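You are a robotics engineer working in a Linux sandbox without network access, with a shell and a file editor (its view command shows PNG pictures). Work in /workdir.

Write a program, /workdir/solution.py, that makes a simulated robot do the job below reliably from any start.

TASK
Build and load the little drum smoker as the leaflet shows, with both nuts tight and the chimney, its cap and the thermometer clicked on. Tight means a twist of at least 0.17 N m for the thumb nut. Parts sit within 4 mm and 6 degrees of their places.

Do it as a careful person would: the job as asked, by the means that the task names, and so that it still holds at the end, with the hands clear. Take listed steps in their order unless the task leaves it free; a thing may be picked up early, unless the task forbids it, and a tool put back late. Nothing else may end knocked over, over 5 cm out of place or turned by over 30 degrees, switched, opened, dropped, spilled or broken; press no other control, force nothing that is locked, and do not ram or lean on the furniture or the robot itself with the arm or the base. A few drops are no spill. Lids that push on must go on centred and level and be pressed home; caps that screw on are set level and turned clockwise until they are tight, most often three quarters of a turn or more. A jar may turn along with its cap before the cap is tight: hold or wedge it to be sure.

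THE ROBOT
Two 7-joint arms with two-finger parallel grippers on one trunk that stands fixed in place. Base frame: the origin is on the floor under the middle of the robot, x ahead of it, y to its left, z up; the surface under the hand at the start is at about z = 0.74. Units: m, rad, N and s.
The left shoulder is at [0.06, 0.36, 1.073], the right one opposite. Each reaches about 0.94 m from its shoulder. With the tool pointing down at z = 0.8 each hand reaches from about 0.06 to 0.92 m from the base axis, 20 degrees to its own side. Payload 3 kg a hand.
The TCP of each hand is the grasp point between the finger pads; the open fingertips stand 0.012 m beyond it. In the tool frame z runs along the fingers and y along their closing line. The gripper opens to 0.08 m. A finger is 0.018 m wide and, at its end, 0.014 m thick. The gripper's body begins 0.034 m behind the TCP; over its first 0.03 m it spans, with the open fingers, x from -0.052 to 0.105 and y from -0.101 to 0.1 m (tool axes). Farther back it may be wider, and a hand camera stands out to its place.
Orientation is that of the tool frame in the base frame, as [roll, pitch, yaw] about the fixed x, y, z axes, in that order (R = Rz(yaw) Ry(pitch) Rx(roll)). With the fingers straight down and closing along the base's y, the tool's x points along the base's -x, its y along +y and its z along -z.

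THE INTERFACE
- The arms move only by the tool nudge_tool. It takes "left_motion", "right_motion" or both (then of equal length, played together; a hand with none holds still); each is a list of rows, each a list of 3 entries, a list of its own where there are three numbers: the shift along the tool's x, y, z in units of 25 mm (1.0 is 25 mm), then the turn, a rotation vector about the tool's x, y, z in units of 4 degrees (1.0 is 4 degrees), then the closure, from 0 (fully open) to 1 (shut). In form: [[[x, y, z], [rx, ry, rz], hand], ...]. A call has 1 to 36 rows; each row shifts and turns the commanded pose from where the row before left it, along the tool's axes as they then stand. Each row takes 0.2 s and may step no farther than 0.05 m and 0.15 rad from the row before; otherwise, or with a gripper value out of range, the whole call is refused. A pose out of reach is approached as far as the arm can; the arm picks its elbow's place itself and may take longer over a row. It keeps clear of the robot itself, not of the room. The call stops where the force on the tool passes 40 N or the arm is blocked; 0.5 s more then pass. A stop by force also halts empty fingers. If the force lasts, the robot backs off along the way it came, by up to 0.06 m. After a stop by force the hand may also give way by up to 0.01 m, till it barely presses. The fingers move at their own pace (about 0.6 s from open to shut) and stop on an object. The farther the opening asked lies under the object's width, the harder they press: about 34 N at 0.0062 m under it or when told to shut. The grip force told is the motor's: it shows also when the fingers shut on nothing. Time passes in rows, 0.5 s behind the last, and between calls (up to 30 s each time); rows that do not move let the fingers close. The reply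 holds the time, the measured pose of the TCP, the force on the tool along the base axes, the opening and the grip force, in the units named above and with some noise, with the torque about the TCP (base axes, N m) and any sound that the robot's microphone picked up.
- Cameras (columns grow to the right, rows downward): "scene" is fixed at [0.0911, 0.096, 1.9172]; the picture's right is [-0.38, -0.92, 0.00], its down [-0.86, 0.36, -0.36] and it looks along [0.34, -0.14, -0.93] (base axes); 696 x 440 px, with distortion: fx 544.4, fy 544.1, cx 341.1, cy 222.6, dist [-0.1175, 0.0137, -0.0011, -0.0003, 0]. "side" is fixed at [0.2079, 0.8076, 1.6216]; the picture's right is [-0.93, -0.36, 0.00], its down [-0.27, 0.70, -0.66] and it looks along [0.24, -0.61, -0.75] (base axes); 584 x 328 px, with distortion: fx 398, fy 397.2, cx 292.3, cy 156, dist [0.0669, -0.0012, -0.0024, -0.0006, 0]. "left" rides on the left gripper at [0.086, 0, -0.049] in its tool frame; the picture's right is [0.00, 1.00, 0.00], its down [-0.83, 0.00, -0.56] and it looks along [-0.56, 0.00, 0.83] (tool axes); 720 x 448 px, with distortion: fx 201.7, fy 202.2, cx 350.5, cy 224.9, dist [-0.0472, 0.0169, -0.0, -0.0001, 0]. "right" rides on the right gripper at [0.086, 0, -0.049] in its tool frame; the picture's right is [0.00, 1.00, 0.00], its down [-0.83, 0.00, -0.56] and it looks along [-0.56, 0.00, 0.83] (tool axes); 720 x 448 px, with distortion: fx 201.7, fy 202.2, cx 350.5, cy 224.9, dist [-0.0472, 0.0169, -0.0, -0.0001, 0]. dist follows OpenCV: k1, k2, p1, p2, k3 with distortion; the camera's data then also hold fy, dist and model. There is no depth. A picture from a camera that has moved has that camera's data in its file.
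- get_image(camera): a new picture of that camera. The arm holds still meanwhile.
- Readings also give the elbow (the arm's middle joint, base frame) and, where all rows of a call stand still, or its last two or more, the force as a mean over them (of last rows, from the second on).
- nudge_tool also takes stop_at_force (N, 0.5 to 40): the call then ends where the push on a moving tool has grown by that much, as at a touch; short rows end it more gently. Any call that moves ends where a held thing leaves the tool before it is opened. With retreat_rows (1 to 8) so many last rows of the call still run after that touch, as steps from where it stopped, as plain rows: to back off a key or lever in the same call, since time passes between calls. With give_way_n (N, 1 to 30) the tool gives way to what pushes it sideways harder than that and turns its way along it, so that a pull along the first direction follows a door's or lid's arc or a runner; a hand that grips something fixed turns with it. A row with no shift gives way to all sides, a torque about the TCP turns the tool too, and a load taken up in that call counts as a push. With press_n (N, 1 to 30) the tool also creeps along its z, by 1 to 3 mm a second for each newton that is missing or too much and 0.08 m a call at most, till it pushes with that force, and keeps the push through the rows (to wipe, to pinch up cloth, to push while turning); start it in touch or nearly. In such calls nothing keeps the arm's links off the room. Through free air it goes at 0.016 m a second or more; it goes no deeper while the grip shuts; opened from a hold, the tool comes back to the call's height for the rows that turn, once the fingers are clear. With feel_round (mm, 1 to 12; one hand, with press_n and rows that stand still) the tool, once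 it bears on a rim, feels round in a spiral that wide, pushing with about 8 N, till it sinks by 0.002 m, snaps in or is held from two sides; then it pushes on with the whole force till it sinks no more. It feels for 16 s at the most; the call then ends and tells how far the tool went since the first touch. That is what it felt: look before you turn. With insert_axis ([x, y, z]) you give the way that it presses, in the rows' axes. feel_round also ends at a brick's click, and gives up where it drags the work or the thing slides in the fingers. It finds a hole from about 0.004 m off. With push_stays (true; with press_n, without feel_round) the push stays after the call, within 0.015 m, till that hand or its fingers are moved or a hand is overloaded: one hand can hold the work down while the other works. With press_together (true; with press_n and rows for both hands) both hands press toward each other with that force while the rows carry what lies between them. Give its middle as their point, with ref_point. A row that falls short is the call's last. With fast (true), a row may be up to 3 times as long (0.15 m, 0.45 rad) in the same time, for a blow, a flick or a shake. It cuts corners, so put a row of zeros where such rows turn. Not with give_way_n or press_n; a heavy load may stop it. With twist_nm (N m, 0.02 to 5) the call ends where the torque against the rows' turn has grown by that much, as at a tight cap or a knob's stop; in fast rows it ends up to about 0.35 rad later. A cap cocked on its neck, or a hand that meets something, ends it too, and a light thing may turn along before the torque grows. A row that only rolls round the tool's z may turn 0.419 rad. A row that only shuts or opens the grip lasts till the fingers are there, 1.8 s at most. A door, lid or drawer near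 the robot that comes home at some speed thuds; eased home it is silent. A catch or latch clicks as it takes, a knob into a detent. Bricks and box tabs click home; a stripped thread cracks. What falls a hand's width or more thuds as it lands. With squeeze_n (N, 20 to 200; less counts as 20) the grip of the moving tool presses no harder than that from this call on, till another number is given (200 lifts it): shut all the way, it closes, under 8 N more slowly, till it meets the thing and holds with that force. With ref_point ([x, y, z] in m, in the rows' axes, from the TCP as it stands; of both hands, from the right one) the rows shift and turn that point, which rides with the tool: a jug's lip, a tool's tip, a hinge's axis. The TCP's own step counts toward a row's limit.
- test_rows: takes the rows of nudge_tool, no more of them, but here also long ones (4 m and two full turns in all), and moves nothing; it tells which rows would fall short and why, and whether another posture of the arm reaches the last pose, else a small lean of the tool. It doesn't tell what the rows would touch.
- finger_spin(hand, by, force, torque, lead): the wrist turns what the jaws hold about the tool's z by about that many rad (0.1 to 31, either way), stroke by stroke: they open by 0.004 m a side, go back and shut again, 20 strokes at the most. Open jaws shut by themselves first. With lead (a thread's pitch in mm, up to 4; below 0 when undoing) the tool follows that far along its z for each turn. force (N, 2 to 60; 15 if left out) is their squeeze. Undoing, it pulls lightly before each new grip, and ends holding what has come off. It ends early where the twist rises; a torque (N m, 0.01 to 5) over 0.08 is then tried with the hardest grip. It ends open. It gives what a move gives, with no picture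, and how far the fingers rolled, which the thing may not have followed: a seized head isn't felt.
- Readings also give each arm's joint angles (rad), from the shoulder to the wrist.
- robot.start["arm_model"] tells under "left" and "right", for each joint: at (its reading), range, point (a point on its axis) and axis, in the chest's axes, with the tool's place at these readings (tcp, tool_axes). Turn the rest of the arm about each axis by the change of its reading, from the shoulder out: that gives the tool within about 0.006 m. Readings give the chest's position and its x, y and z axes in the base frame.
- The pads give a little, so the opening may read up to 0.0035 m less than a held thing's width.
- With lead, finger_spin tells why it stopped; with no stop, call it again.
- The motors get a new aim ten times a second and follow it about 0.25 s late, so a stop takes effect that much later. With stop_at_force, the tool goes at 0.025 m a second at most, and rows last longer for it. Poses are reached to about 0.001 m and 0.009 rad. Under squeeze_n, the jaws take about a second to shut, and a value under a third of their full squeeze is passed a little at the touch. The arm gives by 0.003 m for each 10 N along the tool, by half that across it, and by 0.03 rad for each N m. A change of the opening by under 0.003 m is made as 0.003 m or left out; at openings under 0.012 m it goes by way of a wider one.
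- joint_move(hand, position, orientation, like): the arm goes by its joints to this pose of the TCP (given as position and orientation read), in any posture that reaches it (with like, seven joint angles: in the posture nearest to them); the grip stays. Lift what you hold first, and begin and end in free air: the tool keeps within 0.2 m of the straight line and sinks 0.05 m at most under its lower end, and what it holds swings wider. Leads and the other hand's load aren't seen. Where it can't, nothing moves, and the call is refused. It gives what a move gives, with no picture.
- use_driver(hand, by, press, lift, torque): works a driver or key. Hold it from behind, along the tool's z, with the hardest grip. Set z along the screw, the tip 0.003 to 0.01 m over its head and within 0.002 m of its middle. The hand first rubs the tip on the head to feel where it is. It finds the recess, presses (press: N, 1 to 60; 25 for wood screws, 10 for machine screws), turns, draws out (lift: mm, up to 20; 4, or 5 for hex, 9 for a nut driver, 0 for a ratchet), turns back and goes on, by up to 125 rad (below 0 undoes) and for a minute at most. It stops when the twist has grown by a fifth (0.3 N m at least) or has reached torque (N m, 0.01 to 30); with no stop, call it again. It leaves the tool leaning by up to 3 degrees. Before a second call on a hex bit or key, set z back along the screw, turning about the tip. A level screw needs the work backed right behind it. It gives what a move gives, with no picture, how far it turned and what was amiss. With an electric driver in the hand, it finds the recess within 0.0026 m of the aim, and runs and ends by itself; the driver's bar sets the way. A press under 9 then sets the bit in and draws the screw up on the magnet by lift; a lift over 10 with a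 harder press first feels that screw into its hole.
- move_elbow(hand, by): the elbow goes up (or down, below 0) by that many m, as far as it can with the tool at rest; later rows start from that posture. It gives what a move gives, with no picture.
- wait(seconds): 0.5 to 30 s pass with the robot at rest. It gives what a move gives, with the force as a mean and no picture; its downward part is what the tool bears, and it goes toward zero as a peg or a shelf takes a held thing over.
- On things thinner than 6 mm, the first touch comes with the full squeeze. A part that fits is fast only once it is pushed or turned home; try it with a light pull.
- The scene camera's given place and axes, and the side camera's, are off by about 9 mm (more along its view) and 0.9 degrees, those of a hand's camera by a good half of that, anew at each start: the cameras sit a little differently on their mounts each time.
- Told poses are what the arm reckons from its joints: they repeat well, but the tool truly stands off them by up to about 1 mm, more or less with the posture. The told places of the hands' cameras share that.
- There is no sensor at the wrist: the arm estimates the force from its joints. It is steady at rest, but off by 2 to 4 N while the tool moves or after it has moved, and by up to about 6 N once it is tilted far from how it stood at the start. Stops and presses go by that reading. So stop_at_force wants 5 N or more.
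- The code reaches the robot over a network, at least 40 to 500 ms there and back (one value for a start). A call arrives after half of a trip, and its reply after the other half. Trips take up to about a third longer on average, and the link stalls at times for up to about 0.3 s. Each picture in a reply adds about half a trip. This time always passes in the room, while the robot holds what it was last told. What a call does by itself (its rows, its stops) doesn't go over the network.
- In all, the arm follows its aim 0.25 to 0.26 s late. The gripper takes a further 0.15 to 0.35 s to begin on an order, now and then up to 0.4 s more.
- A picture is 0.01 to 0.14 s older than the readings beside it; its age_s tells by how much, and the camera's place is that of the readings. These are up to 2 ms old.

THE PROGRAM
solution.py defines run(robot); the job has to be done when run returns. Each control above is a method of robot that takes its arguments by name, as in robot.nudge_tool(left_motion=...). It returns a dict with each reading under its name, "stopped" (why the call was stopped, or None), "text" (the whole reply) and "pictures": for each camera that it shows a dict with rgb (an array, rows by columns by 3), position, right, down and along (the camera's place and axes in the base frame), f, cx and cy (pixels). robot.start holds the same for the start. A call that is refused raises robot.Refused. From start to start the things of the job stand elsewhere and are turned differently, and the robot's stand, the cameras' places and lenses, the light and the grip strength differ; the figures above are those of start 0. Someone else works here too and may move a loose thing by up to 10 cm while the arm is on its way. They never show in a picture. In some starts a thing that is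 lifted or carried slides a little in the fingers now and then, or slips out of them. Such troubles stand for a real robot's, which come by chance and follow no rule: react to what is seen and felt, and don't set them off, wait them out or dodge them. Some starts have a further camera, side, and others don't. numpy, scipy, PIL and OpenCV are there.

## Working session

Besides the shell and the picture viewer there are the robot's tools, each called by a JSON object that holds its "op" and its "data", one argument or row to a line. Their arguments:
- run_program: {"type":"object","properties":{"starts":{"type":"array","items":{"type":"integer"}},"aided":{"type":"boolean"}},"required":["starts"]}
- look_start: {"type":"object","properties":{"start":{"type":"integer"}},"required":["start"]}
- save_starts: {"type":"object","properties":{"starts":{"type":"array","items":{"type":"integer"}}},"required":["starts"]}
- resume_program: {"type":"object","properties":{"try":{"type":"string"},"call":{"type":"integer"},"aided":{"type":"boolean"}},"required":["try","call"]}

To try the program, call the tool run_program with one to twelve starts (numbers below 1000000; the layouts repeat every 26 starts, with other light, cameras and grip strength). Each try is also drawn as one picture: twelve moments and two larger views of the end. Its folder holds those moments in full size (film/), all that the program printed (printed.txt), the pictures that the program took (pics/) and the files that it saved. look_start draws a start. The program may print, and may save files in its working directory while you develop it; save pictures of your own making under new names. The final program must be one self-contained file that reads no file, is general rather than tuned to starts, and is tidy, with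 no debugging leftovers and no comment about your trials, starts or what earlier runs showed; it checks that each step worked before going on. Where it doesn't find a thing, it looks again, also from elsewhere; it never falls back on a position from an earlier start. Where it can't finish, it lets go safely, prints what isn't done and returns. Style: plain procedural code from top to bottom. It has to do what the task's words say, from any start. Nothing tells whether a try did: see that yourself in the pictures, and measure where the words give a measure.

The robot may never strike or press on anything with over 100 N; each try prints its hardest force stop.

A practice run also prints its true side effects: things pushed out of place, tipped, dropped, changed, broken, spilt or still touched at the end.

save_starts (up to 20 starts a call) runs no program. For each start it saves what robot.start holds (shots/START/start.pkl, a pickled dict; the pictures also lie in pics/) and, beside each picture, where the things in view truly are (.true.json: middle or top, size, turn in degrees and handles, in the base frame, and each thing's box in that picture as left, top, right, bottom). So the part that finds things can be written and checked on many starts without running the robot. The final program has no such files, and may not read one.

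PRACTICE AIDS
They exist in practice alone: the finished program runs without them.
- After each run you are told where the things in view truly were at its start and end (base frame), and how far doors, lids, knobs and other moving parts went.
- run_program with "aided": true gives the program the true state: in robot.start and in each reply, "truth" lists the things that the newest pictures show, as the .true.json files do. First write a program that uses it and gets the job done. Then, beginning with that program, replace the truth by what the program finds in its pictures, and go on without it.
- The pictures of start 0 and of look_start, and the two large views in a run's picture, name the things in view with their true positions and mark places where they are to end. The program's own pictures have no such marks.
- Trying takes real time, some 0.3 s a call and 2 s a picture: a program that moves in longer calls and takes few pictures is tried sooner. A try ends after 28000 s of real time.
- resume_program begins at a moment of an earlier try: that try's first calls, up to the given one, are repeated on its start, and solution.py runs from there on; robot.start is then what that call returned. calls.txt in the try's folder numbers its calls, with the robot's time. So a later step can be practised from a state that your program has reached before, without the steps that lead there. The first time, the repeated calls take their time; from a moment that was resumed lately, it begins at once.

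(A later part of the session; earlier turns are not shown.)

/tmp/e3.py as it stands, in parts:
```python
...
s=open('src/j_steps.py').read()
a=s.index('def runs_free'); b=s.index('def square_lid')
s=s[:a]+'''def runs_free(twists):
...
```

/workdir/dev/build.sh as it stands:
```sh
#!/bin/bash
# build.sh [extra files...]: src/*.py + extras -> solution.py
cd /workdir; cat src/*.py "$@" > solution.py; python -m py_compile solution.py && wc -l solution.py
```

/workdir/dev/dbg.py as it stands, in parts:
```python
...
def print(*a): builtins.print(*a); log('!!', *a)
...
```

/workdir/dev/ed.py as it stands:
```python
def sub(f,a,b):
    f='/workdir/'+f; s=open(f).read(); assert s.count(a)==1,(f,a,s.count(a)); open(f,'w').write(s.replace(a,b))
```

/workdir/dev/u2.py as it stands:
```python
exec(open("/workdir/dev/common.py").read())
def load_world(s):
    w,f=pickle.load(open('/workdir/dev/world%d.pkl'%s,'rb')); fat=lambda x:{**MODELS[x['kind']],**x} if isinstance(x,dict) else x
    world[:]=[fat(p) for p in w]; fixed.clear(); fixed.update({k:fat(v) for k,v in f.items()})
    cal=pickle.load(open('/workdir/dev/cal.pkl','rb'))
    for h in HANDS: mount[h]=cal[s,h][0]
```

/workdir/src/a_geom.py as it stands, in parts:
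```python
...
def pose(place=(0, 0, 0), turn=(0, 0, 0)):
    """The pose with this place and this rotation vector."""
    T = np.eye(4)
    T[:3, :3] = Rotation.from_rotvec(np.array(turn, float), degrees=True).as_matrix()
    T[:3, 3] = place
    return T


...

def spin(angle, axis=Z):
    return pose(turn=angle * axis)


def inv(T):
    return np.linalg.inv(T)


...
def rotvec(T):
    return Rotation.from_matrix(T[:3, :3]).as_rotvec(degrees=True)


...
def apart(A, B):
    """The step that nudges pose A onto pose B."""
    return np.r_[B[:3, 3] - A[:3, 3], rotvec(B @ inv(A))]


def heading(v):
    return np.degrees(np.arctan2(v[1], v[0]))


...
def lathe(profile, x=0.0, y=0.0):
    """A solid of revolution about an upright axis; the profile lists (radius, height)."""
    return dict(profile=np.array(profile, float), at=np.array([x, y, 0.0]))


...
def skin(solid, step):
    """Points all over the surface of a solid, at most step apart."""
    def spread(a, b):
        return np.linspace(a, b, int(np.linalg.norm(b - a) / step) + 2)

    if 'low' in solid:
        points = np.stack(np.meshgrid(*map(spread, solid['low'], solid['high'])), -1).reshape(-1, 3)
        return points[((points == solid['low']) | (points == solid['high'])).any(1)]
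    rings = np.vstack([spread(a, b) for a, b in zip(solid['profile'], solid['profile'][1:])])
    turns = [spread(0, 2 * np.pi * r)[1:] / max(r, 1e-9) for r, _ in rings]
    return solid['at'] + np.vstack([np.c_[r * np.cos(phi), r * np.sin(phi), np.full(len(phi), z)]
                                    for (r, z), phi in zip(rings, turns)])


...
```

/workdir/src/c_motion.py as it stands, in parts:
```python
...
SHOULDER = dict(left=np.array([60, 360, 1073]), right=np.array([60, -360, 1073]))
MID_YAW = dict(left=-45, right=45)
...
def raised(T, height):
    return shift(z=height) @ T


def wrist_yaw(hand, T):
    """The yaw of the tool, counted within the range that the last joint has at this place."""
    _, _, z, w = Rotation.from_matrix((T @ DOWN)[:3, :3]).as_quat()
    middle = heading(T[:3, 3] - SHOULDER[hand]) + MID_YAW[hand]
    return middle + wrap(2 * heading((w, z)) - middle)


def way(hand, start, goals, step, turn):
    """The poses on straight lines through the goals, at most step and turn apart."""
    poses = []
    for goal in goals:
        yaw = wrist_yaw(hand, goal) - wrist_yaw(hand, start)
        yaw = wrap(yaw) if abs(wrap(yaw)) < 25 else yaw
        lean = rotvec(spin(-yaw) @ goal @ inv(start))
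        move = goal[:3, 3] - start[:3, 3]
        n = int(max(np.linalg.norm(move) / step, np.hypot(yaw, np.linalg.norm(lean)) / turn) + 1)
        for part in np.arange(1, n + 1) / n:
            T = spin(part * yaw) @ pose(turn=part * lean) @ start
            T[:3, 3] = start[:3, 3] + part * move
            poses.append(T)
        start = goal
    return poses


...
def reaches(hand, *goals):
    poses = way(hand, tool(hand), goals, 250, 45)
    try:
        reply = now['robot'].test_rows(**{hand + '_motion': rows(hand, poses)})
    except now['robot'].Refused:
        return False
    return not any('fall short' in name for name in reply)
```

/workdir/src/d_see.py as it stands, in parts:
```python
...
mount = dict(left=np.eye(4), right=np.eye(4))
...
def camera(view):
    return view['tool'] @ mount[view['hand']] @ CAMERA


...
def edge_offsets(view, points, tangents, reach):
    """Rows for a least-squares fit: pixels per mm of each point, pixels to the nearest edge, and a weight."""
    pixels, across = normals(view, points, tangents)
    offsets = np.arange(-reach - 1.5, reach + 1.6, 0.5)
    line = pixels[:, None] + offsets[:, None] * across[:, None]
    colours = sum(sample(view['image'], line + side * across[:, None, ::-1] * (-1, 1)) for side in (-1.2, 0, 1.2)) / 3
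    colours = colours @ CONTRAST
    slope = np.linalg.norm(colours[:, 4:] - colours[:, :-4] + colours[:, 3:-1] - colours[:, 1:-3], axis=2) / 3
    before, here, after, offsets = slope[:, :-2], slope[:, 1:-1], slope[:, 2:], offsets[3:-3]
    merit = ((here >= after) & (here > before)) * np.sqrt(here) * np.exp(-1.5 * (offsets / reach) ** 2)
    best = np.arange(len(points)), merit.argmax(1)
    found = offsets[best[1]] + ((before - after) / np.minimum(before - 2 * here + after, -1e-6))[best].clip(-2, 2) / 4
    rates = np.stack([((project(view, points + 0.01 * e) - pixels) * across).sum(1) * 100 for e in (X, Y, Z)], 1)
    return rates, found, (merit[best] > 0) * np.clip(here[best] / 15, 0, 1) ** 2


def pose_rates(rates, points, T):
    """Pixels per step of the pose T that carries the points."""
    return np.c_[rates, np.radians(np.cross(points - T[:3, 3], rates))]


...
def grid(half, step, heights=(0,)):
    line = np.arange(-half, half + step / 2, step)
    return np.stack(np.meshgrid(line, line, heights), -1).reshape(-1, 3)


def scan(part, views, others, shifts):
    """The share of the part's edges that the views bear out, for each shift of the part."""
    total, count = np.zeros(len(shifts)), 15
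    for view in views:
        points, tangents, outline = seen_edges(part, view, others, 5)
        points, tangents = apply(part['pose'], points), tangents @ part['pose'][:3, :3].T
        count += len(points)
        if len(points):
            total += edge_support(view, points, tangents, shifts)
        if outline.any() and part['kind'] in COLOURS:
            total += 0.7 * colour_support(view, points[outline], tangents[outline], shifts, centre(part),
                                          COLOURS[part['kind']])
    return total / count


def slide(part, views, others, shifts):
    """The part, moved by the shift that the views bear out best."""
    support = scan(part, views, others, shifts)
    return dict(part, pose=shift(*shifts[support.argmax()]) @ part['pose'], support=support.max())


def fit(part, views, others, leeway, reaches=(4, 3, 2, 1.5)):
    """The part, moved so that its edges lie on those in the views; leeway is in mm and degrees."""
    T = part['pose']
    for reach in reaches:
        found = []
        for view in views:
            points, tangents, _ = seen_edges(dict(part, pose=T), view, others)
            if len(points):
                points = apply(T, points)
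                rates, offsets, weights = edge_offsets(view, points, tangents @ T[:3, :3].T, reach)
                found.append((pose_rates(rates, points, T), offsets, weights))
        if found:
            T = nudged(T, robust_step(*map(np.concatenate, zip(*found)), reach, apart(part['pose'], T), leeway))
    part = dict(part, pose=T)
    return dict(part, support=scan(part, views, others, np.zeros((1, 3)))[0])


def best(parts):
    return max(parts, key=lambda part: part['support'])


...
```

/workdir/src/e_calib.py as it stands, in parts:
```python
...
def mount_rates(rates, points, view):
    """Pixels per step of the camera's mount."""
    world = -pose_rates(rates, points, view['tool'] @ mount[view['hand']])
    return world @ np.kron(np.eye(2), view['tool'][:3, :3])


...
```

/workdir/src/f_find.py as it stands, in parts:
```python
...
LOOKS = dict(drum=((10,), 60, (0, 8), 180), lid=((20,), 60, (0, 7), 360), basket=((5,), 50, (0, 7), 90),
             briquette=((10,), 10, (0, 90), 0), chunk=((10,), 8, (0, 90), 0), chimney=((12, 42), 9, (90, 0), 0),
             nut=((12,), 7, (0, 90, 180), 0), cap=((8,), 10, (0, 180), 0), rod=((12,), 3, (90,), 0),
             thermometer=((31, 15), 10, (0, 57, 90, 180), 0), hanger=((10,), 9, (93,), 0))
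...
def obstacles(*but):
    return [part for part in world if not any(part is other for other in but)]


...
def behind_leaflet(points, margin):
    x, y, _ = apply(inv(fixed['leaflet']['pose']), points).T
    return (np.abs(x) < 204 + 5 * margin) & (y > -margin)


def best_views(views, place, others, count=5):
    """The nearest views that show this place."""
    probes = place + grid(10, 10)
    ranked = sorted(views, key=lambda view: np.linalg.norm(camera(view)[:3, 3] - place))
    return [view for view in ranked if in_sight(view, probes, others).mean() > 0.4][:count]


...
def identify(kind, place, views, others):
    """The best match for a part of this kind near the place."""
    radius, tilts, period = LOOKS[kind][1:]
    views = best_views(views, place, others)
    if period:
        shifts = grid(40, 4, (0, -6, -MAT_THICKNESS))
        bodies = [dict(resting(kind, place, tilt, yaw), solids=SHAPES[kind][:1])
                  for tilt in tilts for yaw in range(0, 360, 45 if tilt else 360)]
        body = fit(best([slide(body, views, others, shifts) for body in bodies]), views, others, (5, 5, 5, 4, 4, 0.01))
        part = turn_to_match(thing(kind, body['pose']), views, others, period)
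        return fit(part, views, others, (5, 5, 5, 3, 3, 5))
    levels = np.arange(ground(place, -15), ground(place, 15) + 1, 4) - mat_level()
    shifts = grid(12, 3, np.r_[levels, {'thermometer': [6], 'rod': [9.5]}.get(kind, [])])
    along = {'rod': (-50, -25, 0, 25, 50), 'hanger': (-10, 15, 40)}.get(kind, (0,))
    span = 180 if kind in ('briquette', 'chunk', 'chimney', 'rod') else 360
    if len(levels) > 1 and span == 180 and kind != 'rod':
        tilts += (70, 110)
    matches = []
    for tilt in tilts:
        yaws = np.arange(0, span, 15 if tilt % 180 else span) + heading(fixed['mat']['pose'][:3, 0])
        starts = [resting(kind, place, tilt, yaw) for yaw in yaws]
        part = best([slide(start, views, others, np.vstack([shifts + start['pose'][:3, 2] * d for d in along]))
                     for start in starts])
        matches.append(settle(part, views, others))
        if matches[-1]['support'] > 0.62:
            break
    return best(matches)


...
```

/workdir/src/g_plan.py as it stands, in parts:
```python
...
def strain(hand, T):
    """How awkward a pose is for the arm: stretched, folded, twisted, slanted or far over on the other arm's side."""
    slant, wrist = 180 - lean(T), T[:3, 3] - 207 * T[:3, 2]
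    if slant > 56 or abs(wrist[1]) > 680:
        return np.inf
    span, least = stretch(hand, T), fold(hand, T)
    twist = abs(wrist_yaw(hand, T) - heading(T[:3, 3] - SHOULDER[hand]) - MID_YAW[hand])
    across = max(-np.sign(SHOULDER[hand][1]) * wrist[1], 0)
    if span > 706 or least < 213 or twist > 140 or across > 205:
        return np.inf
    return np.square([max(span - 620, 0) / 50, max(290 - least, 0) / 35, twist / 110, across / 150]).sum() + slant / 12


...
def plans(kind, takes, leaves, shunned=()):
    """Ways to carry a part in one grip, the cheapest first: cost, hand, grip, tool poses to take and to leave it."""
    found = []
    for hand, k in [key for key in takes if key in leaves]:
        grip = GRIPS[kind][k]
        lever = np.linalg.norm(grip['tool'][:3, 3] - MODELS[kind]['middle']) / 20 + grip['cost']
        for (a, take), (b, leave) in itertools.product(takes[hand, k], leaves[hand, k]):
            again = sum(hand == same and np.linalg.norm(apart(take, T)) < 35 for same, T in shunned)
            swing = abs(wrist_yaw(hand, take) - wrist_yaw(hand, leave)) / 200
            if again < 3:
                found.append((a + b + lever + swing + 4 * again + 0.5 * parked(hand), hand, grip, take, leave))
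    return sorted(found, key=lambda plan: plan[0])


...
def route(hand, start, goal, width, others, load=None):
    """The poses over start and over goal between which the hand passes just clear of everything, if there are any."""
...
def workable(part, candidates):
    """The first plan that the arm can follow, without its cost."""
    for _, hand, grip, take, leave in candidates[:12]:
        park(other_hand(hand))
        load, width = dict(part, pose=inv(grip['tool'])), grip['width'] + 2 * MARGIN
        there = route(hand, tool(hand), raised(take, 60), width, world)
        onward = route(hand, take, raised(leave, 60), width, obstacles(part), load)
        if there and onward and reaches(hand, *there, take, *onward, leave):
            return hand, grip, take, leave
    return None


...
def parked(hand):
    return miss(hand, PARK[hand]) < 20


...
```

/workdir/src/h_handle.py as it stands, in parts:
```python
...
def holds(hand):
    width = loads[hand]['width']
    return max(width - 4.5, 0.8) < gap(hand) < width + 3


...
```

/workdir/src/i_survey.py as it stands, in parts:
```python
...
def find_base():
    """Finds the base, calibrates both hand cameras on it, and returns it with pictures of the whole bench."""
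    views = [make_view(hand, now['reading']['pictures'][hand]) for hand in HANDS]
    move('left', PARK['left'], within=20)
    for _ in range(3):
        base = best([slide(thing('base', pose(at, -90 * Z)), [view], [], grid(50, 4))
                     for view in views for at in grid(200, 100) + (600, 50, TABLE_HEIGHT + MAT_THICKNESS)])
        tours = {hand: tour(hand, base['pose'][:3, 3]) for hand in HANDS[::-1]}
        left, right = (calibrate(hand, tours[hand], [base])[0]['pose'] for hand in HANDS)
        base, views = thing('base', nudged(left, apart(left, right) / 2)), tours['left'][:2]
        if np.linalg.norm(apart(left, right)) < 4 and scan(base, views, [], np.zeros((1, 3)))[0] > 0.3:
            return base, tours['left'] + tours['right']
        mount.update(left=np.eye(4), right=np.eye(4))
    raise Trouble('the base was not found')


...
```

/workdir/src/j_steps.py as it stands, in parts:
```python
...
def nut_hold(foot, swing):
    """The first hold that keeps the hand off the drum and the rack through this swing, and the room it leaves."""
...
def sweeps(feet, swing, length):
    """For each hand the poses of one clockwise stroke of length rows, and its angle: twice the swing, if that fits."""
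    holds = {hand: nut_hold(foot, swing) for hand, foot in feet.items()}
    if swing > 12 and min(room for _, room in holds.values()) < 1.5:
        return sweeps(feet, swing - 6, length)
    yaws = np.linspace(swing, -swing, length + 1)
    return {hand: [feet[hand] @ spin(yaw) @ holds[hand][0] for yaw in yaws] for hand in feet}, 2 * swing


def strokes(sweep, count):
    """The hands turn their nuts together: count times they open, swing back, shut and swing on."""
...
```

View /workdir/runs/040_start112/film.png

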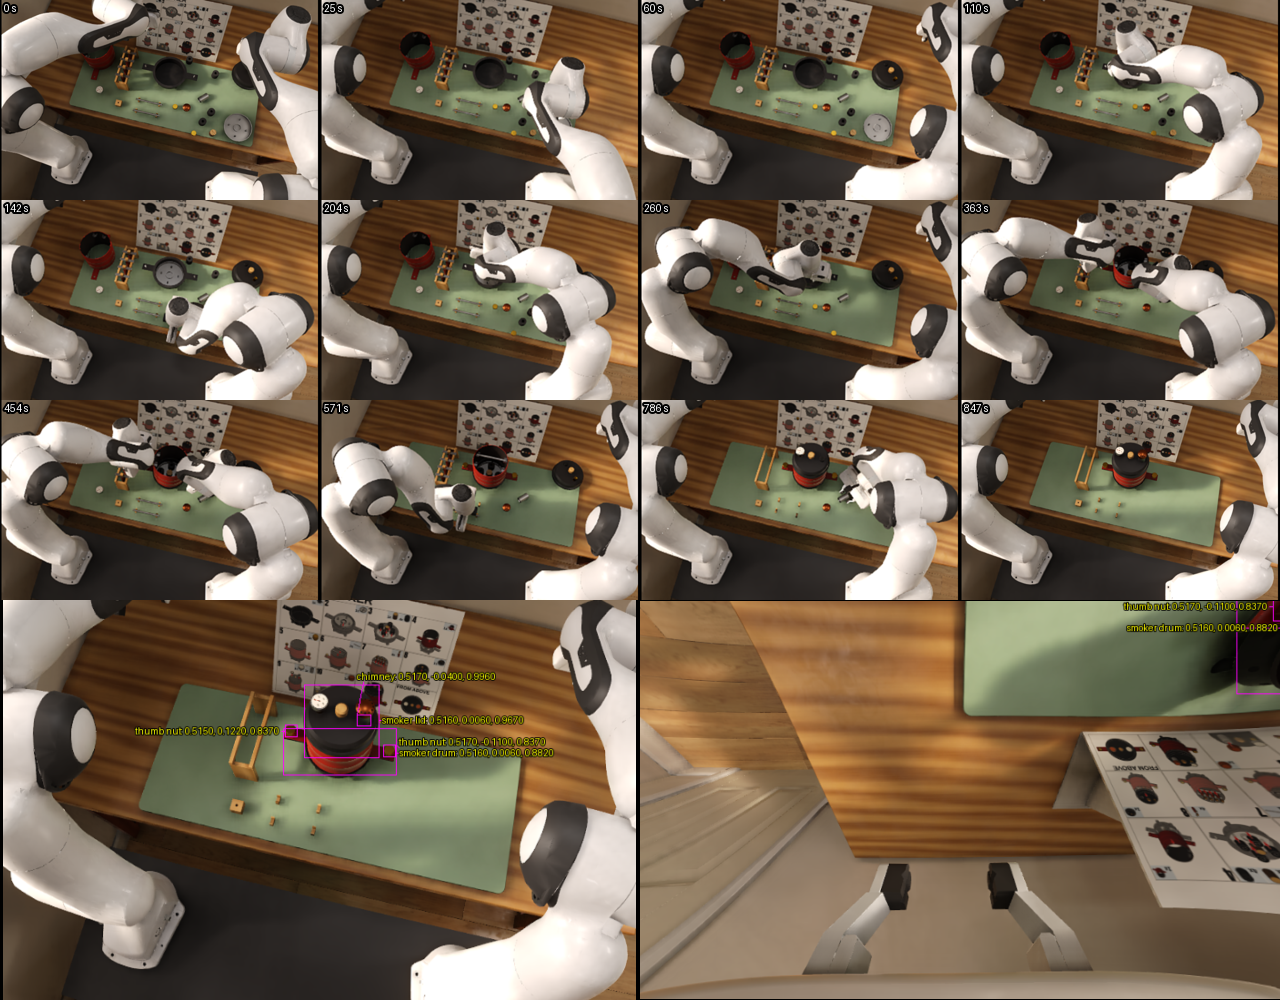

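```bash
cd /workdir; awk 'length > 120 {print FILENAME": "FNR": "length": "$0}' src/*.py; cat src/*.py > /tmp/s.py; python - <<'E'
import ast,re,collections
src=open('/tmp/s.py').read(); t=ast.parse(src)
names=[n.name for n in t.body if isinstance(n,(ast.FunctionDef,ast.ClassDef))]
for n in t.body:
    if isinstance(n,ast.Assign):
        for x in ast.walk(n):
            if isinstance(x,ast.Name) and isinstance(x.ctx,ast.Store): names.append(x.id)
use=collections.Counter(x.id for x in ast.walk(t) if isinstance(x,ast.Name) and isinstance(x.ctx,ast.Load))
print([n for n in names if use[n]==0])
for f in t.body:
    if isinstance(f,ast.FunctionDef):
        st={x.id for x in ast.walk(f) if isinstance(x,ast.Name) and isinstance(x.ctx,ast.Store)}|{a.arg for a in f.args.args}
        ld={x.id for x in ast.walk(f) if isinstance(x,ast.Name) and isinstance(x.ctx,ast.Load)}
        if st-ld-{'_'}: print(f.name, st-ld)
        sh=(st&set(names))
        if sh: print('  shadows',f.name,sh)
E
```

```text
src/b_parts.py: 32: 121:     'hanger': [lathe([(0, -85), (5, -83.7), (8.7, -80), (10, -74.7), (10, -22.7), (8.7, -17.7), (5, -13.7), (0, -12.4)]),
src/e_calib.py: 34: 121:         found = [(np.c_[mount_rates(rates, tips, fingers), np.zeros((len(tips), 6 * len(parts)))], offsets, 3 * weights)]
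src/f_find.py: 97: 124:     support = [scan(dict(details, pose=part['pose'] @ spin(yaw)), views, others + [body], np.zeros((1, 3))) for yaw in yaws]
src/f_find.py: 145: 123:     return dict(part, support=part['support'] - 0.12 * behind_leaflet(points, 25).any() - behind_leaflet(points, -3).any())
src/h_handle.py: 61: 123:         turned = [slide(dict(far, pose=far['pose'] @ spin(yaw)), views, others, grid(3, 1.5)) for yaw in range(-24, 25, 2)]
src/j_steps.py: 146: 122:     """Whether the nut has stood against enough long strokes. Each takes it on a little, the more the harder it twists."""
src/j_steps.py: 151: 122:     """Screws both nuts down, one with each hand, and turns on while the pads slide; returns the twists that they bore."""
['run']
  shadows pose {'T', 'turn'}
  shadows shift {'y', 'x', 'z'}
  shadows spin {'angle'}
  shadows inv {'T'}
  shadows apply {'T'}
  shadows rotvec {'T'}
  shadows nudged {'T'}
  shadows lathe {'y', 'x'}
  shadows post {'y', 'x'}
  shadows tube {'y', 'x'}
  shadows first_hit {'solids', 'solid', 'z'}
  shadows edges {'solids', 'solid', 'z'}
  shadows skin {'solid', 'turns', 'z'}
  shadows distance {'y', 'x', 'along', 'solid', 'solids', 'z'}
  shadows model {'solids', 'solid'}
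  shadows saddle {'y', 's'}
  shadows jaws {'s'}
  shadows thing {'kind', 'T'}
  shadows lean {'T'}
  shadows told_tool {'hand', 'T'}
  shadows tool {'hand'}
  shadows gap {'hand'}
  shadows arm_twist {'hand'}
  shadows pointing {'pitch', 'yaw'}
  shadows raised {'T'}
  shadows wrist_yaw {'hand', 'T', 'z'}
  shadows way {'T', 'turn', 'yaw', 'hand', 'move', 'lean'}
  shadows rows {'hand', 'T'}
  shadows play {'hand'}
  shadows miss {'hand'}
  shadows move {'hand'}
  shadows feel {'hand'}
  shadows press {'hand'}
  shadows reaches {'hand'}
  shadows make_view {'hand'}
  shadows look {'hand'}
  shadows project {'y', 'x', 'z'}
  shadows in_sight {'T'}
  shadows normals {'along'}
  shadows edge_offsets {'best'}
  shadows pose_rates {'T'}
  shadows fit {'reaches', 'T'}
  shadows mount_rates {'world'}
  shadows calibrate {'hand', 'T'}
  shadows behind_leaflet {'y', 'x'}
  shadows best_views {'ranked'}
  shadows patches {'y', 'x', 'kind'}
  shadows resting {'y', 'T', 'kind', 'x', 'yaw'}
  shadows turn_to_match {'yaw'}
identify {'radius'}
  shadows identify {'kind', 'along', 'yaw'}
  shadows find {'kind'}
  shadows hunt {'kind', 'at', 'yaw'}
  shadows round_grips {'pitch'}
  shadows slanted_grips {'pitch'}
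  shadows end_grips {'roll'}
  shadows turns {'yaw'}
  shadows wide {'T'}
  shadows outline_box {'kind'}
  shadows clearance {'T', 'at'}
  shadows stretch {'y', 'x', 'T', 'hand', 'z'}
  shadows fold {'hand', 'T'}
  shadows strain {'hand', 'T', 'twist'}
  shadows ranked {'hand', 'T'}
  shadows stances {'hand', 'kind', 'T', 'turn'}
  shadows plans {'take', 'kind', 'T', 'hand'}
  shadows lifted {'hand', 'T'}
  shadows route {'hand', 'T'}
  shadows workable {'take', 'hand'}
  shadows free_spots {'hand'}
  shadows stopover {'kind', 'yaw'}
  shadows choose {'hand', 'kind'}
  shadows hop {'hand'}
  shadows other_hand {'hand'}
  shadows parked {'hand'}
  shadows park {'hand'}
  shadows travel {'hand'}
  shadows views_of {'hand', 'pitch', 'T', 'yaw'}
  shadows carried {'hand'}
  shadows holds {'hand'}
  shadows take {'hand', 'kind', 'T'}
  shadows measure_load {'hand', 'x', 'z'}
  shadows follow {'yaw'}
  shadows lower {'hand'}
  shadows release {'hand', 'T'}
  shadows set_down {'hand', 'T'}
  shadows let_go {'hand'}
  shadows confirm {'hand'}
  shadows tour {'hand', 'pitch', 'yaw'}
  shadows find_base {'hand', 'at'}
  shadows survey {'kind', 'x', 'y', 'z', 'along'}
  shadows loose_parts {'kind'}
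  shadows look_for {'kind'}
  shadows orient_chimney {'turn'}
  shadows at_hand {'y', 'x', 'kind'}
  shadows push_on_top {'hand', 'T'}
  shadows install {'hand', 'kind', 'T'}
  shadows stud {'hand'}
  shadows nut_hold {'yaw'}
  shadows sweeps {'hand', 'holds', 'yaw'}
  shadows strokes {'hand'}
  shadows twist {'hand'}
  shadows open_off_nuts {'hand'}
  shadows reach_nuts {'hand'}
  shadows tighten {'hand'}
  shadows square_lid {'hand', 'T', 'turn', 'yaw'}
  shadows build {'y', 'x'}
  shadows run {'hand'}
```

```bash
cd /workdir; grep -E "twist|hold" runs/040_start112/log.txt | tr '\n' ' ' | cut -c1-1800; echo; grep "## saved" runs/040_start112/log.txt | awk '{printf "%s:%s/%s ", $3,$8,$10}'
```

```text
   hold [-5.   0.  25.5] 36 room 2.3    hold [-2.   0.  20.5] 36 room 3.0    hold [-4.   0.  25.5] 16 room 2.8    hold [-2.   0.  20.5] 16 room 4.4    hold [-3.   0.  21.5] 8 room 3.8    hold [-2.   0.  20.5] 8 room 6.1    twist {'l': 0.33, 'r': 0.1}    twist {'l': 0.16, 'r': 0.17}    twist {'l': 0.22, 'r': 0.02}    twist {'l': 0.27, 'r': 0.3}    twist {'l': 0.22, 'r': 0.2}    twist {'l': 0.2, 'r': 0.13}    twist {'l': 0.16, 'r': 0.16}    twist {'l': 0.08, 'r': 0.4} 

00:178/107 01:250/109 02:350/120 03:425/128 04:484/133 05:547/141 06:610/148 07:668/149 08:718/154 09:774/157 10:1516/168 11:1568/176 12:1619/180 13:1687/182 14:1732/184 15:1783/185 16:1833/187 17:1873/188 18:1955/192 19:2039/195 20:2084/200 
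```

```bash
cd /workdir; python - <<'E'
import sys; sys.path.insert(0,'dev')
from ed import sub
sub('src/b_parts.py', """    'hanger': [lathe([(0, -85), (5, -83.7), (8.7, -80), (10, -74.7), (10, -22.7), (8.7, -17.7), (5, -13.7), (0, -12.4)]),
""", """    'hanger': [lathe([(0, -85), (5, -83.7), (8.7, -80), (10, -74.7), (10, -22.7), (8.7, -17.7), (5, -13.7),
                      (0, -12.4)]),
""")
sub('src/e_calib.py', """        found = [(np.c_[mount_rates(rates, tips, fingers), np.zeros((len(tips), 6 * len(parts)))], offsets, 3 * weights)]
""", """        own = np.zeros((len(tips), 6 * len(parts)))
        found = [(np.c_[mount_rates(rates, tips, fingers), own], offsets, 3 * weights)]
""")
sub('src/d_see.py', """def scan(part, views, others, shifts):
""", """def scan(part, views, others, shifts=np.zeros((1, 3))):
""")
sub('src/d_see.py', "scan(part, views, others, np.zeros((1, 3)))[0]", "scan(part, views, others)[0]")
sub('src/i_survey.py', "scan(base, views, [], np.zeros((1, 3)))[0]", "scan(base, views, [])[0]")
sub('src/f_find.py', "others + [body], np.zeros((1, 3))) for", "others + [body]) for")
sub('src/f_find.py', """    return dict(part, support=part['support'] - 0.12 * behind_leaflet(points, 25).any() - behind_leaflet(points, -3).any())
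""", """    doubt = 0.12 * behind_leaflet(points, 25).any() + behind_leaflet(points, -3).any()
    return dict(part, support=part['support'] - doubt)
""")
sub('src/f_find.py', "    radius, tilts, period = LOOKS[kind][1:]\n", "    tilts, period = LOOKS[kind][2:]\n")
sub('src/h_handle.py', """        turned = [slide(dict(far, pose=far['pose'] @ spin(yaw)), views, others, grid(3, 1.5)) for yaw in range(-24, 25, 2)]
""", """        turned = [slide(dict(far, pose=far['pose'] @ spin(yaw)), views, others, grid(3, 1.5))
                  for yaw in range(-24, 25, 2)]
""")
sub('src/j_steps.py', '''"""Whether the nut has stood against enough long strokes. Each takes it on a little, the more the harder it twists."""''',
 '''"""Whether the nut has stood against enough slow strokes; each takes it on a little, a harder twist farther."""''')
sub('src/j_steps.py', '''"""Screws both nuts down, one with each hand, and turns on while the pads slide; returns the twists that they bore."""''',
 '''"""Screws both nuts down, one with each hand, and turns on while the pads slide; returns the twists they bore."""''')
# local names that hid functions
sub('src/c_motion.py', """        lean = rotvec(spin(-yaw) @ goal @ inv(start))
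        move = goal[:3, 3] - start[:3, 3]
        n = int(max(np.linalg.norm(move) / step, np.hypot(yaw, np.linalg.norm(lean)) / turn) + 1)
        for part in np.arange(1, n + 1) / n:
            T = spin(part * yaw) @ pose(turn=part * lean) @ start
            T[:3, 3] = start[:3, 3] + part * move
""", """        tilt = rotvec(spin(-yaw) @ goal @ inv(start))
        run_to = goal[:3, 3] - start[:3, 3]
        n = int(max(np.linalg.norm(run_to) / step, np.hypot(yaw, np.linalg.norm(tilt)) / turn) + 1)
        for share in np.arange(1, n + 1) / n:
            T = spin(share * yaw) @ pose(turn=share * tilt) @ start
            T[:3, 3] = start[:3, 3] + share * run_to
""".replace('run_to','leg'))
sub('src/a_geom.py', """def spin(angle, axis=Z):
    return pose(turn=angle * axis)""", """def spin(degrees, axis=Z):
    return pose(turn=degrees * axis)""")
sub('src/a_geom.py', """    turns = [spread(0, 2 * np.pi * r)[1:] / max(r, 1e-9) for r, _ in rings]""", """    circles = [spread(0, 2 * np.pi * r)[1:] / max(r, 1e-9) for r, _ in rings]""")
sub('src/a_geom.py', "zip(rings, turns)", "zip(rings, circles)")
sub('src/d_see.py', """    best = np.arange(len(points)), merit.argmax(1)
    found = offsets[best[1]] + ((before - after) / np.minimum(before - 2 * here + after, -1e-6))[best].clip(-2, 2) / 4""",
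"""    peak = np.arange(len(points)), merit.argmax(1)
    found = offsets[peak[1]] + ((before - after) / np.minimum(before - 2 * here + after, -1e-6))[peak].clip(-2, 2) / 4""")
sub('src/d_see.py', "(merit[best] > 0) * np.clip(here[best] / 15, 0, 1) ** 2", "(merit[peak] > 0) * np.clip(here[peak] / 15, 0, 1) ** 2")
sub('src/d_see.py', "def fit(part, views, others, leeway, reaches=(4, 3, 2, 1.5)):", "def fit(part, views, others, leeway, passes=(4, 3, 2, 1.5)):")
sub('src/d_see.py', "    for reach in reaches:", "    for reach in passes:")
sub('src/e_calib.py', """    world = -pose_rates(rates, points, view['tool'] @ mount[view['hand']])
    return world @ np.kron""", """    outer = -pose_rates(rates, points, view['tool'] @ mount[view['hand']])
    return outer @ np.kron""")
sub('src/f_find.py', """    ranked = sorted(views, key=lambda view: np.linalg.norm(camera(view)[:3, 3] - place))
    return [view for view in ranked if""", """    nearest = sorted(views, key=lambda view: np.linalg.norm(camera(view)[:3, 3] - place))
    return [view for view in nearest if""")
sub('src/g_plan.py', """    twist = abs(wrist_yaw(hand, T) - heading(T[:3, 3] - SHOULDER[hand]) - MID_YAW[hand])""", """    roll = abs(wrist_yaw(hand, T) - heading(T[:3, 3] - SHOULDER[hand]) - MID_YAW[hand])""")
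sub('src/g_plan.py', "least < 213 or twist > 140", "least < 213 or roll > 140")
sub('src/g_plan.py', "/ 35, twist / 110, across", "/ 35, roll / 110, across")
sub('src/g_plan.py', """        for (a, take), (b, leave) in itertools.product(takes[hand, k], leaves[hand, k]):
            again = sum(hand == same and np.linalg.norm(apart(take, T)) < 35 for same, T in shunned)
            swing = abs(wrist_yaw(hand, take) - wrist_yaw(hand, leave)) / 200
            if again < 3:
                found.append((a + b + lever + swing + 4 * again + 0.5 * parked(hand), hand, grip, take, leave))""",
"""        for (a, pick), (b, leave) in itertools.product(takes[hand, k], leaves[hand, k]):
            again = sum(hand == same and np.linalg.norm(apart(pick, T)) < 35 for same, T in shunned)
            swing = abs(wrist_yaw(hand, pick) - wrist_yaw(hand, leave)) / 200
            if again < 3:
                found.append((a + b + lever + swing + 4 * again + 0.5 * parked(hand), hand, grip, pick, leave))""")
sub('src/g_plan.py', """    for _, hand, grip, take, leave in candidates[:12]:""", """    for _, hand, grip, pick, leave in candidates[:12]:""")
sub('src/g_plan.py', """raised(take, 60), width, world)
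        onward = route(hand, take, raised(leave, 60), width, obstacles(part), load)
        if there and onward and reaches(hand, *there, take, *onward, leave):
            return hand, grip, take, leave""", """raised(pick, 60), width, world)
        onward = route(hand, pick, raised(leave, 60), width, obstacles(part), load)
        if there and onward and reaches(hand, *there, pick, *onward, leave):
            return hand, grip, pick, leave""")
sub('src/j_steps.py', """    holds = {hand: nut_hold(foot, swing) for hand, foot in feet.items()}
    if swing > 12 and min(room for _, room in holds.values()) < 1.5:""", """    chosen = {hand: nut_hold(foot, swing) for hand, foot in feet.items()}
    if swing > 12 and min(room for _, room in chosen.values()) < 1.5:""")
sub('src/j_steps.py', "@ holds[hand][0] for yaw", "@ chosen[hand][0] for yaw")
E
awk 'length > 120 {print FILENAME": "FNR": "length": "$0}' src/*.py; grep -n "reaches=" src/* dev/*.py | head; cat dev/fake.py | head -40
```

```text
dev/dim.py:34:def dimfit(model,x0,views,step=2.5,reaches=(6,4,3,2,2,1.5,1.5),sd=None,names=None,quiet=False):
dev/t13.py:5:x=dimfit(rack,[597,260,92,19,28,90,99,80,90,28,90],vs,names='x y L yi yo z0 z1 p0 p1 pw ph',sd=[2]*2+[6]*9,reaches=(9,8,6,4,3,2,2,1.5)); it=[(v,*rack(x)) for v in(vs[7],vs[13],vs[10])]
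dev/t13.py:7:x=dimfit(blk,[427,260,14,14,22,3],vs[2:10],names='x y a b h r',sd=[9]*6,reaches=(12,9,8,6,4,3,2,2,1.5)); it+=[(vs[8],*blk(x))]
dev/t13.py:13:x=dimfit(leaf,[765,24,-2.6,208,297,30,1],[V(n) for n in(4,6,8,13,16,50,53,55,57,64,69,76,80,85,88,91,93)],names='x y yaw hw h lean z',sd=[9]*7,step=8,reaches=(12,9,8,6,4,3,2,2,1.5)); it+=[(V(76),*leaf(x))]
dev/t2.py:14:            dimfit(base,np.r_[bx,by,x[2:]],vs,names='x y yaw z ro ri zt th ew el sy sr sz zf rw zb',sd=[5,5,1,2]+[3,3,.01]+[3]*9,reaches=(4,2,1.5),step=4)
dev/t3.py:4:dimfit(base,[617,55,0,0,80,69,70,3,15,132,116,3,16.5,26,72,23],vs,names='x y yaw z ro ri zt th ew el sy sr sz zf rw zb',sd=[5,5,1,.01]+[1]*12,reaches=(3,2,2,1.5))
dev/t3.py:12:x=dimfit(basket,[438,-307,3,66,64,21,3,18,15.5,10,43,4,15,20],vs,names='x y yaw ro ri h f co ci ch pr r ph pt',reaches=(3,3,2,2,1.5,1.5),step=2)
dev/t3.py:19:x=dimfit(lid,[707,-313,-146,79.5,9,75,14,30,66,38,13,50,66,45,7,60,45,12,47],vs,names='x y yaw ro z1 r2 z2 z3 r4 z4 kr k0 k1 sx sr sz bx br bz',reaches=(4,3,2,2,1.5,1.5),step=2)
dev/t3.py:30:x=dimfit(drum,[505,456,-4,74,71.5,120,15,132,3,116,4.5,24,7,55,96,106,3],vs,names='x y yaw ro ri h ew el et hy hr sy sw sx s0 s1 st',reaches=(4,3,2,2,1.5,1.5),step=2)
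dev/t4.py:7:F(lambda x:([tube('k',x[3],x[2],0,x[4])],pose((x[0],x[1],752))),[390,-141,16,6,34],(33,26,28,47,45,35),'x y ro ri h',(0,6),[71],reaches=R)
# kinematic smoke test: python fake.py LAYOUT
exec(open("/workdir/dev/u2.py").read())
os.makedirs('/tmp/fake'+sys.argv[1],exist_ok=True); os.chdir('/tmp/fake'+sys.argv[1])
S=int(sys.argv[1])
class Fake:
    class Refused(Exception): pass
    def __init__(s):
        s.T={h:PARK[h].copy() for h in HANDS}; s.g={h:80. for h in HANDS}; s.t=0; s.n=0; s.pics=0; s.nut=0; s.start=s.reply()
    def reply(s,**k):
        o=dict(clock=s.t,stopped=None,text='',**k)
        for h in HANDS:
            o[h+'_position']=s.T[h][:3,3]/1000; o[h+'_orientation']=Rotation.from_matrix(s.T[h][:3,:3]).as_euler('xyz'); o[h+'_finger_gap']=s.g[h]/1000
            o[h+'_wrist_force']=[0,0,0]; o[h+'_torque']=[0,0,0.15*(s.g[h]<30)]; o[h+'_finger_force']=0; o[h+'_joint angles']=[0]*7
        return o
    def nudge_tool(s,**k):
        f=3 if k.get('fast') else 1; s.n+=1; L=[len(k[h+'_motion']) for h in HANDS if h+'_motion' in k]
        assert len(set(L))==1 and 1<=L[0]<=36,L
        dt=0
        for h in HANDS:
            t=0
            for d,r,c in k.get(h+'_motion',[]):
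                d=np.array(d)*25; r=np.array(r)*4
                assert np.linalg.norm(d)<=50*f and np.linalg.norm(r)<=8.59*f and 0<=c<=1,(d,r,c)
                s.T[h]=s.T[h]@pose(d,r); g=80*(1-c); t+=max(.2,np.linalg.norm(d)/25 if 'stop_at_force' in k else 0)
                if g==0: g=s.width
                if abs(g-s.g[h])>2 and np.linalg.norm(d)<.01: t+=.6
                s.g[h]=g
                fr=sys._getframe(); names=[]
                while fr: names.append(fr.f_code.co_name); fr=fr.f_back
                if stretch(h,s.T[h])>716 or stretch(h,s.T[h])<215: print('SHORT',s.n,h,round(stretch(h,s.T[h])),names[2:7])
                tw=wrist_yaw(h,s.T[h])-heading(s.T[h][:3,3]-SHOULDER[h])-MID_YAW[h]
                if abs(tw)>155: print('TWIST',s.n,h,round(tw),names[2:7])
                if 'travel' in names:
                    cl=clearance(s.T[h],s.g[h],[p for p in world])
                    if cl<1.5: print('CLOSE',cl,names[2:7])
            dt=max(dt,t)
        s.t+=dt+.5+.3
        return s.reply(heard='a snap') if 'press_n' in k else s.reply()
    def test_rows(s,**k): s.n+=1; s.t+=.3; return {'text':''}
    def get_image(s,camera): s.pics+=1; s.t+=.4; return s.reply()
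```

```bash
cd /workdir; dev/build.sh dev/dbg.py; (timeout 200 python dev/fake.py 0 2>&1 | tail -8)
```

```text
1760 solution.py
  File "<string>", line 114, in run
  File "/workdir/src/j_steps.py", line 243, in run
    build(to_do)
    ~~~~~^^^^^^^
  File "/workdir/src/j_steps.py", line 216, in build
    print('The nuts stand against {:.2f} and {:.2f} N m, where the pads slide.'.format(*twists))
          ~~~~~~~~~~~~~~~~~~~~~~~~~~~~~~~~~~~~~~~~~~~~~~~~~~~~~~~~~~~~~~~~~~~~~~~~~~~~^^^^^^^^^
TypeError: str.format() argument after * must be an iterable, not NoneType
```

```bash
cd /workdir; sed -n 40,200p dev/fake.py | grep -n "tighten" | head -3; grep -n "tighten" dev/u2.py dev/common.py | head
```

```text
14:_tighten=tighten
15:def tighten(*a): fake.width=24.5; _tighten(*a)
```

{"op": "run_program", "data": {
  "starts": [84]
}}

```text
start 84: the program ran to its end; ended at 1955 s after 767 calls; force stops 0; side effects: smoker nut1 on the floor; picture: runs/041_start84/film.png
truly, at the start (base frame, m): charcoal basket middle [0.508, -0.389, 0.762], turned 13.0 degrees; briquette middle [0.805, -0.115, 0.769], turned -42.0 degrees; briquette middle [0.722, -0.174, 0.769], turned -97.0 degrees; briquette middle [0.589, -0.198, 0.769], turned 166.0 degrees; briquette middle [0.523, -0.019, 0.769], turned -15.0 degrees; hickory chunk middle [0.648, -0.174, 0.771], turned 156.0 degrees; smoker drum middle [0.735, 0.465, 0.812], turned 4.0 degrees; hanging rod middle [0.511, 0.12, 0.767], turned -90.0 degrees; hanging rod middle [0.566, 0.12, 0.767], turned -90.0 degrees; sausage hanger middle [0.637, 0.26, 0.817], turned 0.0 degrees; sausage hanger middle [0.677, 0.26, 0.817], turned 0.0 degrees; sausage hanger middle [0.717, 0.26, 0.817], turned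 0.0 degrees; sausage hanger middle [0.757, 0.26, 0.817], turned 0.0 degrees; smoker lid middle [0.812, -0.338, 0.782], turned -100.0 degrees; thumb nut middle [0.538, -0.132, 0.763], turned 6.0 degrees; thumb nut middle [0.475, -0.205, 0.763], turned 84.0 degrees
truly, at the end (base frame, m): charcoal basket middle [0.718, 0.055, 0.79], turned 90.0 degrees; briquette middle [0.719, 0.013, 0.8], turned 34.0 degrees; briquette middle [0.76, 0.055, 0.8], turned -158.0 degrees; briquette middle [0.677, 0.055, 0.8], turned 105.0 degrees; briquette middle [0.719, 0.097, 0.8], turned 31.0 degrees; hickory chunk middle [0.718, 0.055, 0.802], turned 156.0 degrees; smoker drum middle [0.717, 0.055, 0.882], turned -91.0 degrees; hanging rod middle [0.511, 0.12, 0.767], turned -90.0 degrees; hanging rod middle [0.566, 0.12, 0.767], turned -90.0 degrees; sausage hanger middle [0.637, 0.26, 0.817], turned 0.0 degrees; sausage hanger middle [0.677, 0.26, 0.817], turned 0.0 degrees; sausage hanger middle [0.717, 0.26, 0.817], turned 0.0 degrees; sausage hanger middle [0.757, 0.26, 0.817], turned 0.0 degrees; smoker lid middle [0.813, -0.338, 0.782], turned -100.0 degrees; thumb nut middle [0.717, 0.171, 0.843], turned -61.0 degrees; thumb nut middle [0.561, 0.153, 0.012], turned -94.0 degrees
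Trying again: the right hand was stopped on its way.
Trying again: the left hand was stopped on its way.
Trying again: the jaws missed the nut.
Trying again: the jaws missed the nut.
Trying again: the left hand was stopped on its way.
Trying again: the right hand was stopped on its way.
Trying again: no nut was found.
Trying again: no nut was found.
Trying again: no nut was found.
Trying again: no nut was found.
Trying again: no nut was found.
Trying again: no nut was found.
Trying again: no nut was found.
Trying again: no nut was found.
Trying again: no nut was found.
Trying again: no nut was found.
Stopped because the nut could not be fitted.
Not done: nuts, proof that the nuts are tight, rods, sausages, lid, thermometer, chimney, cap, last check.
```

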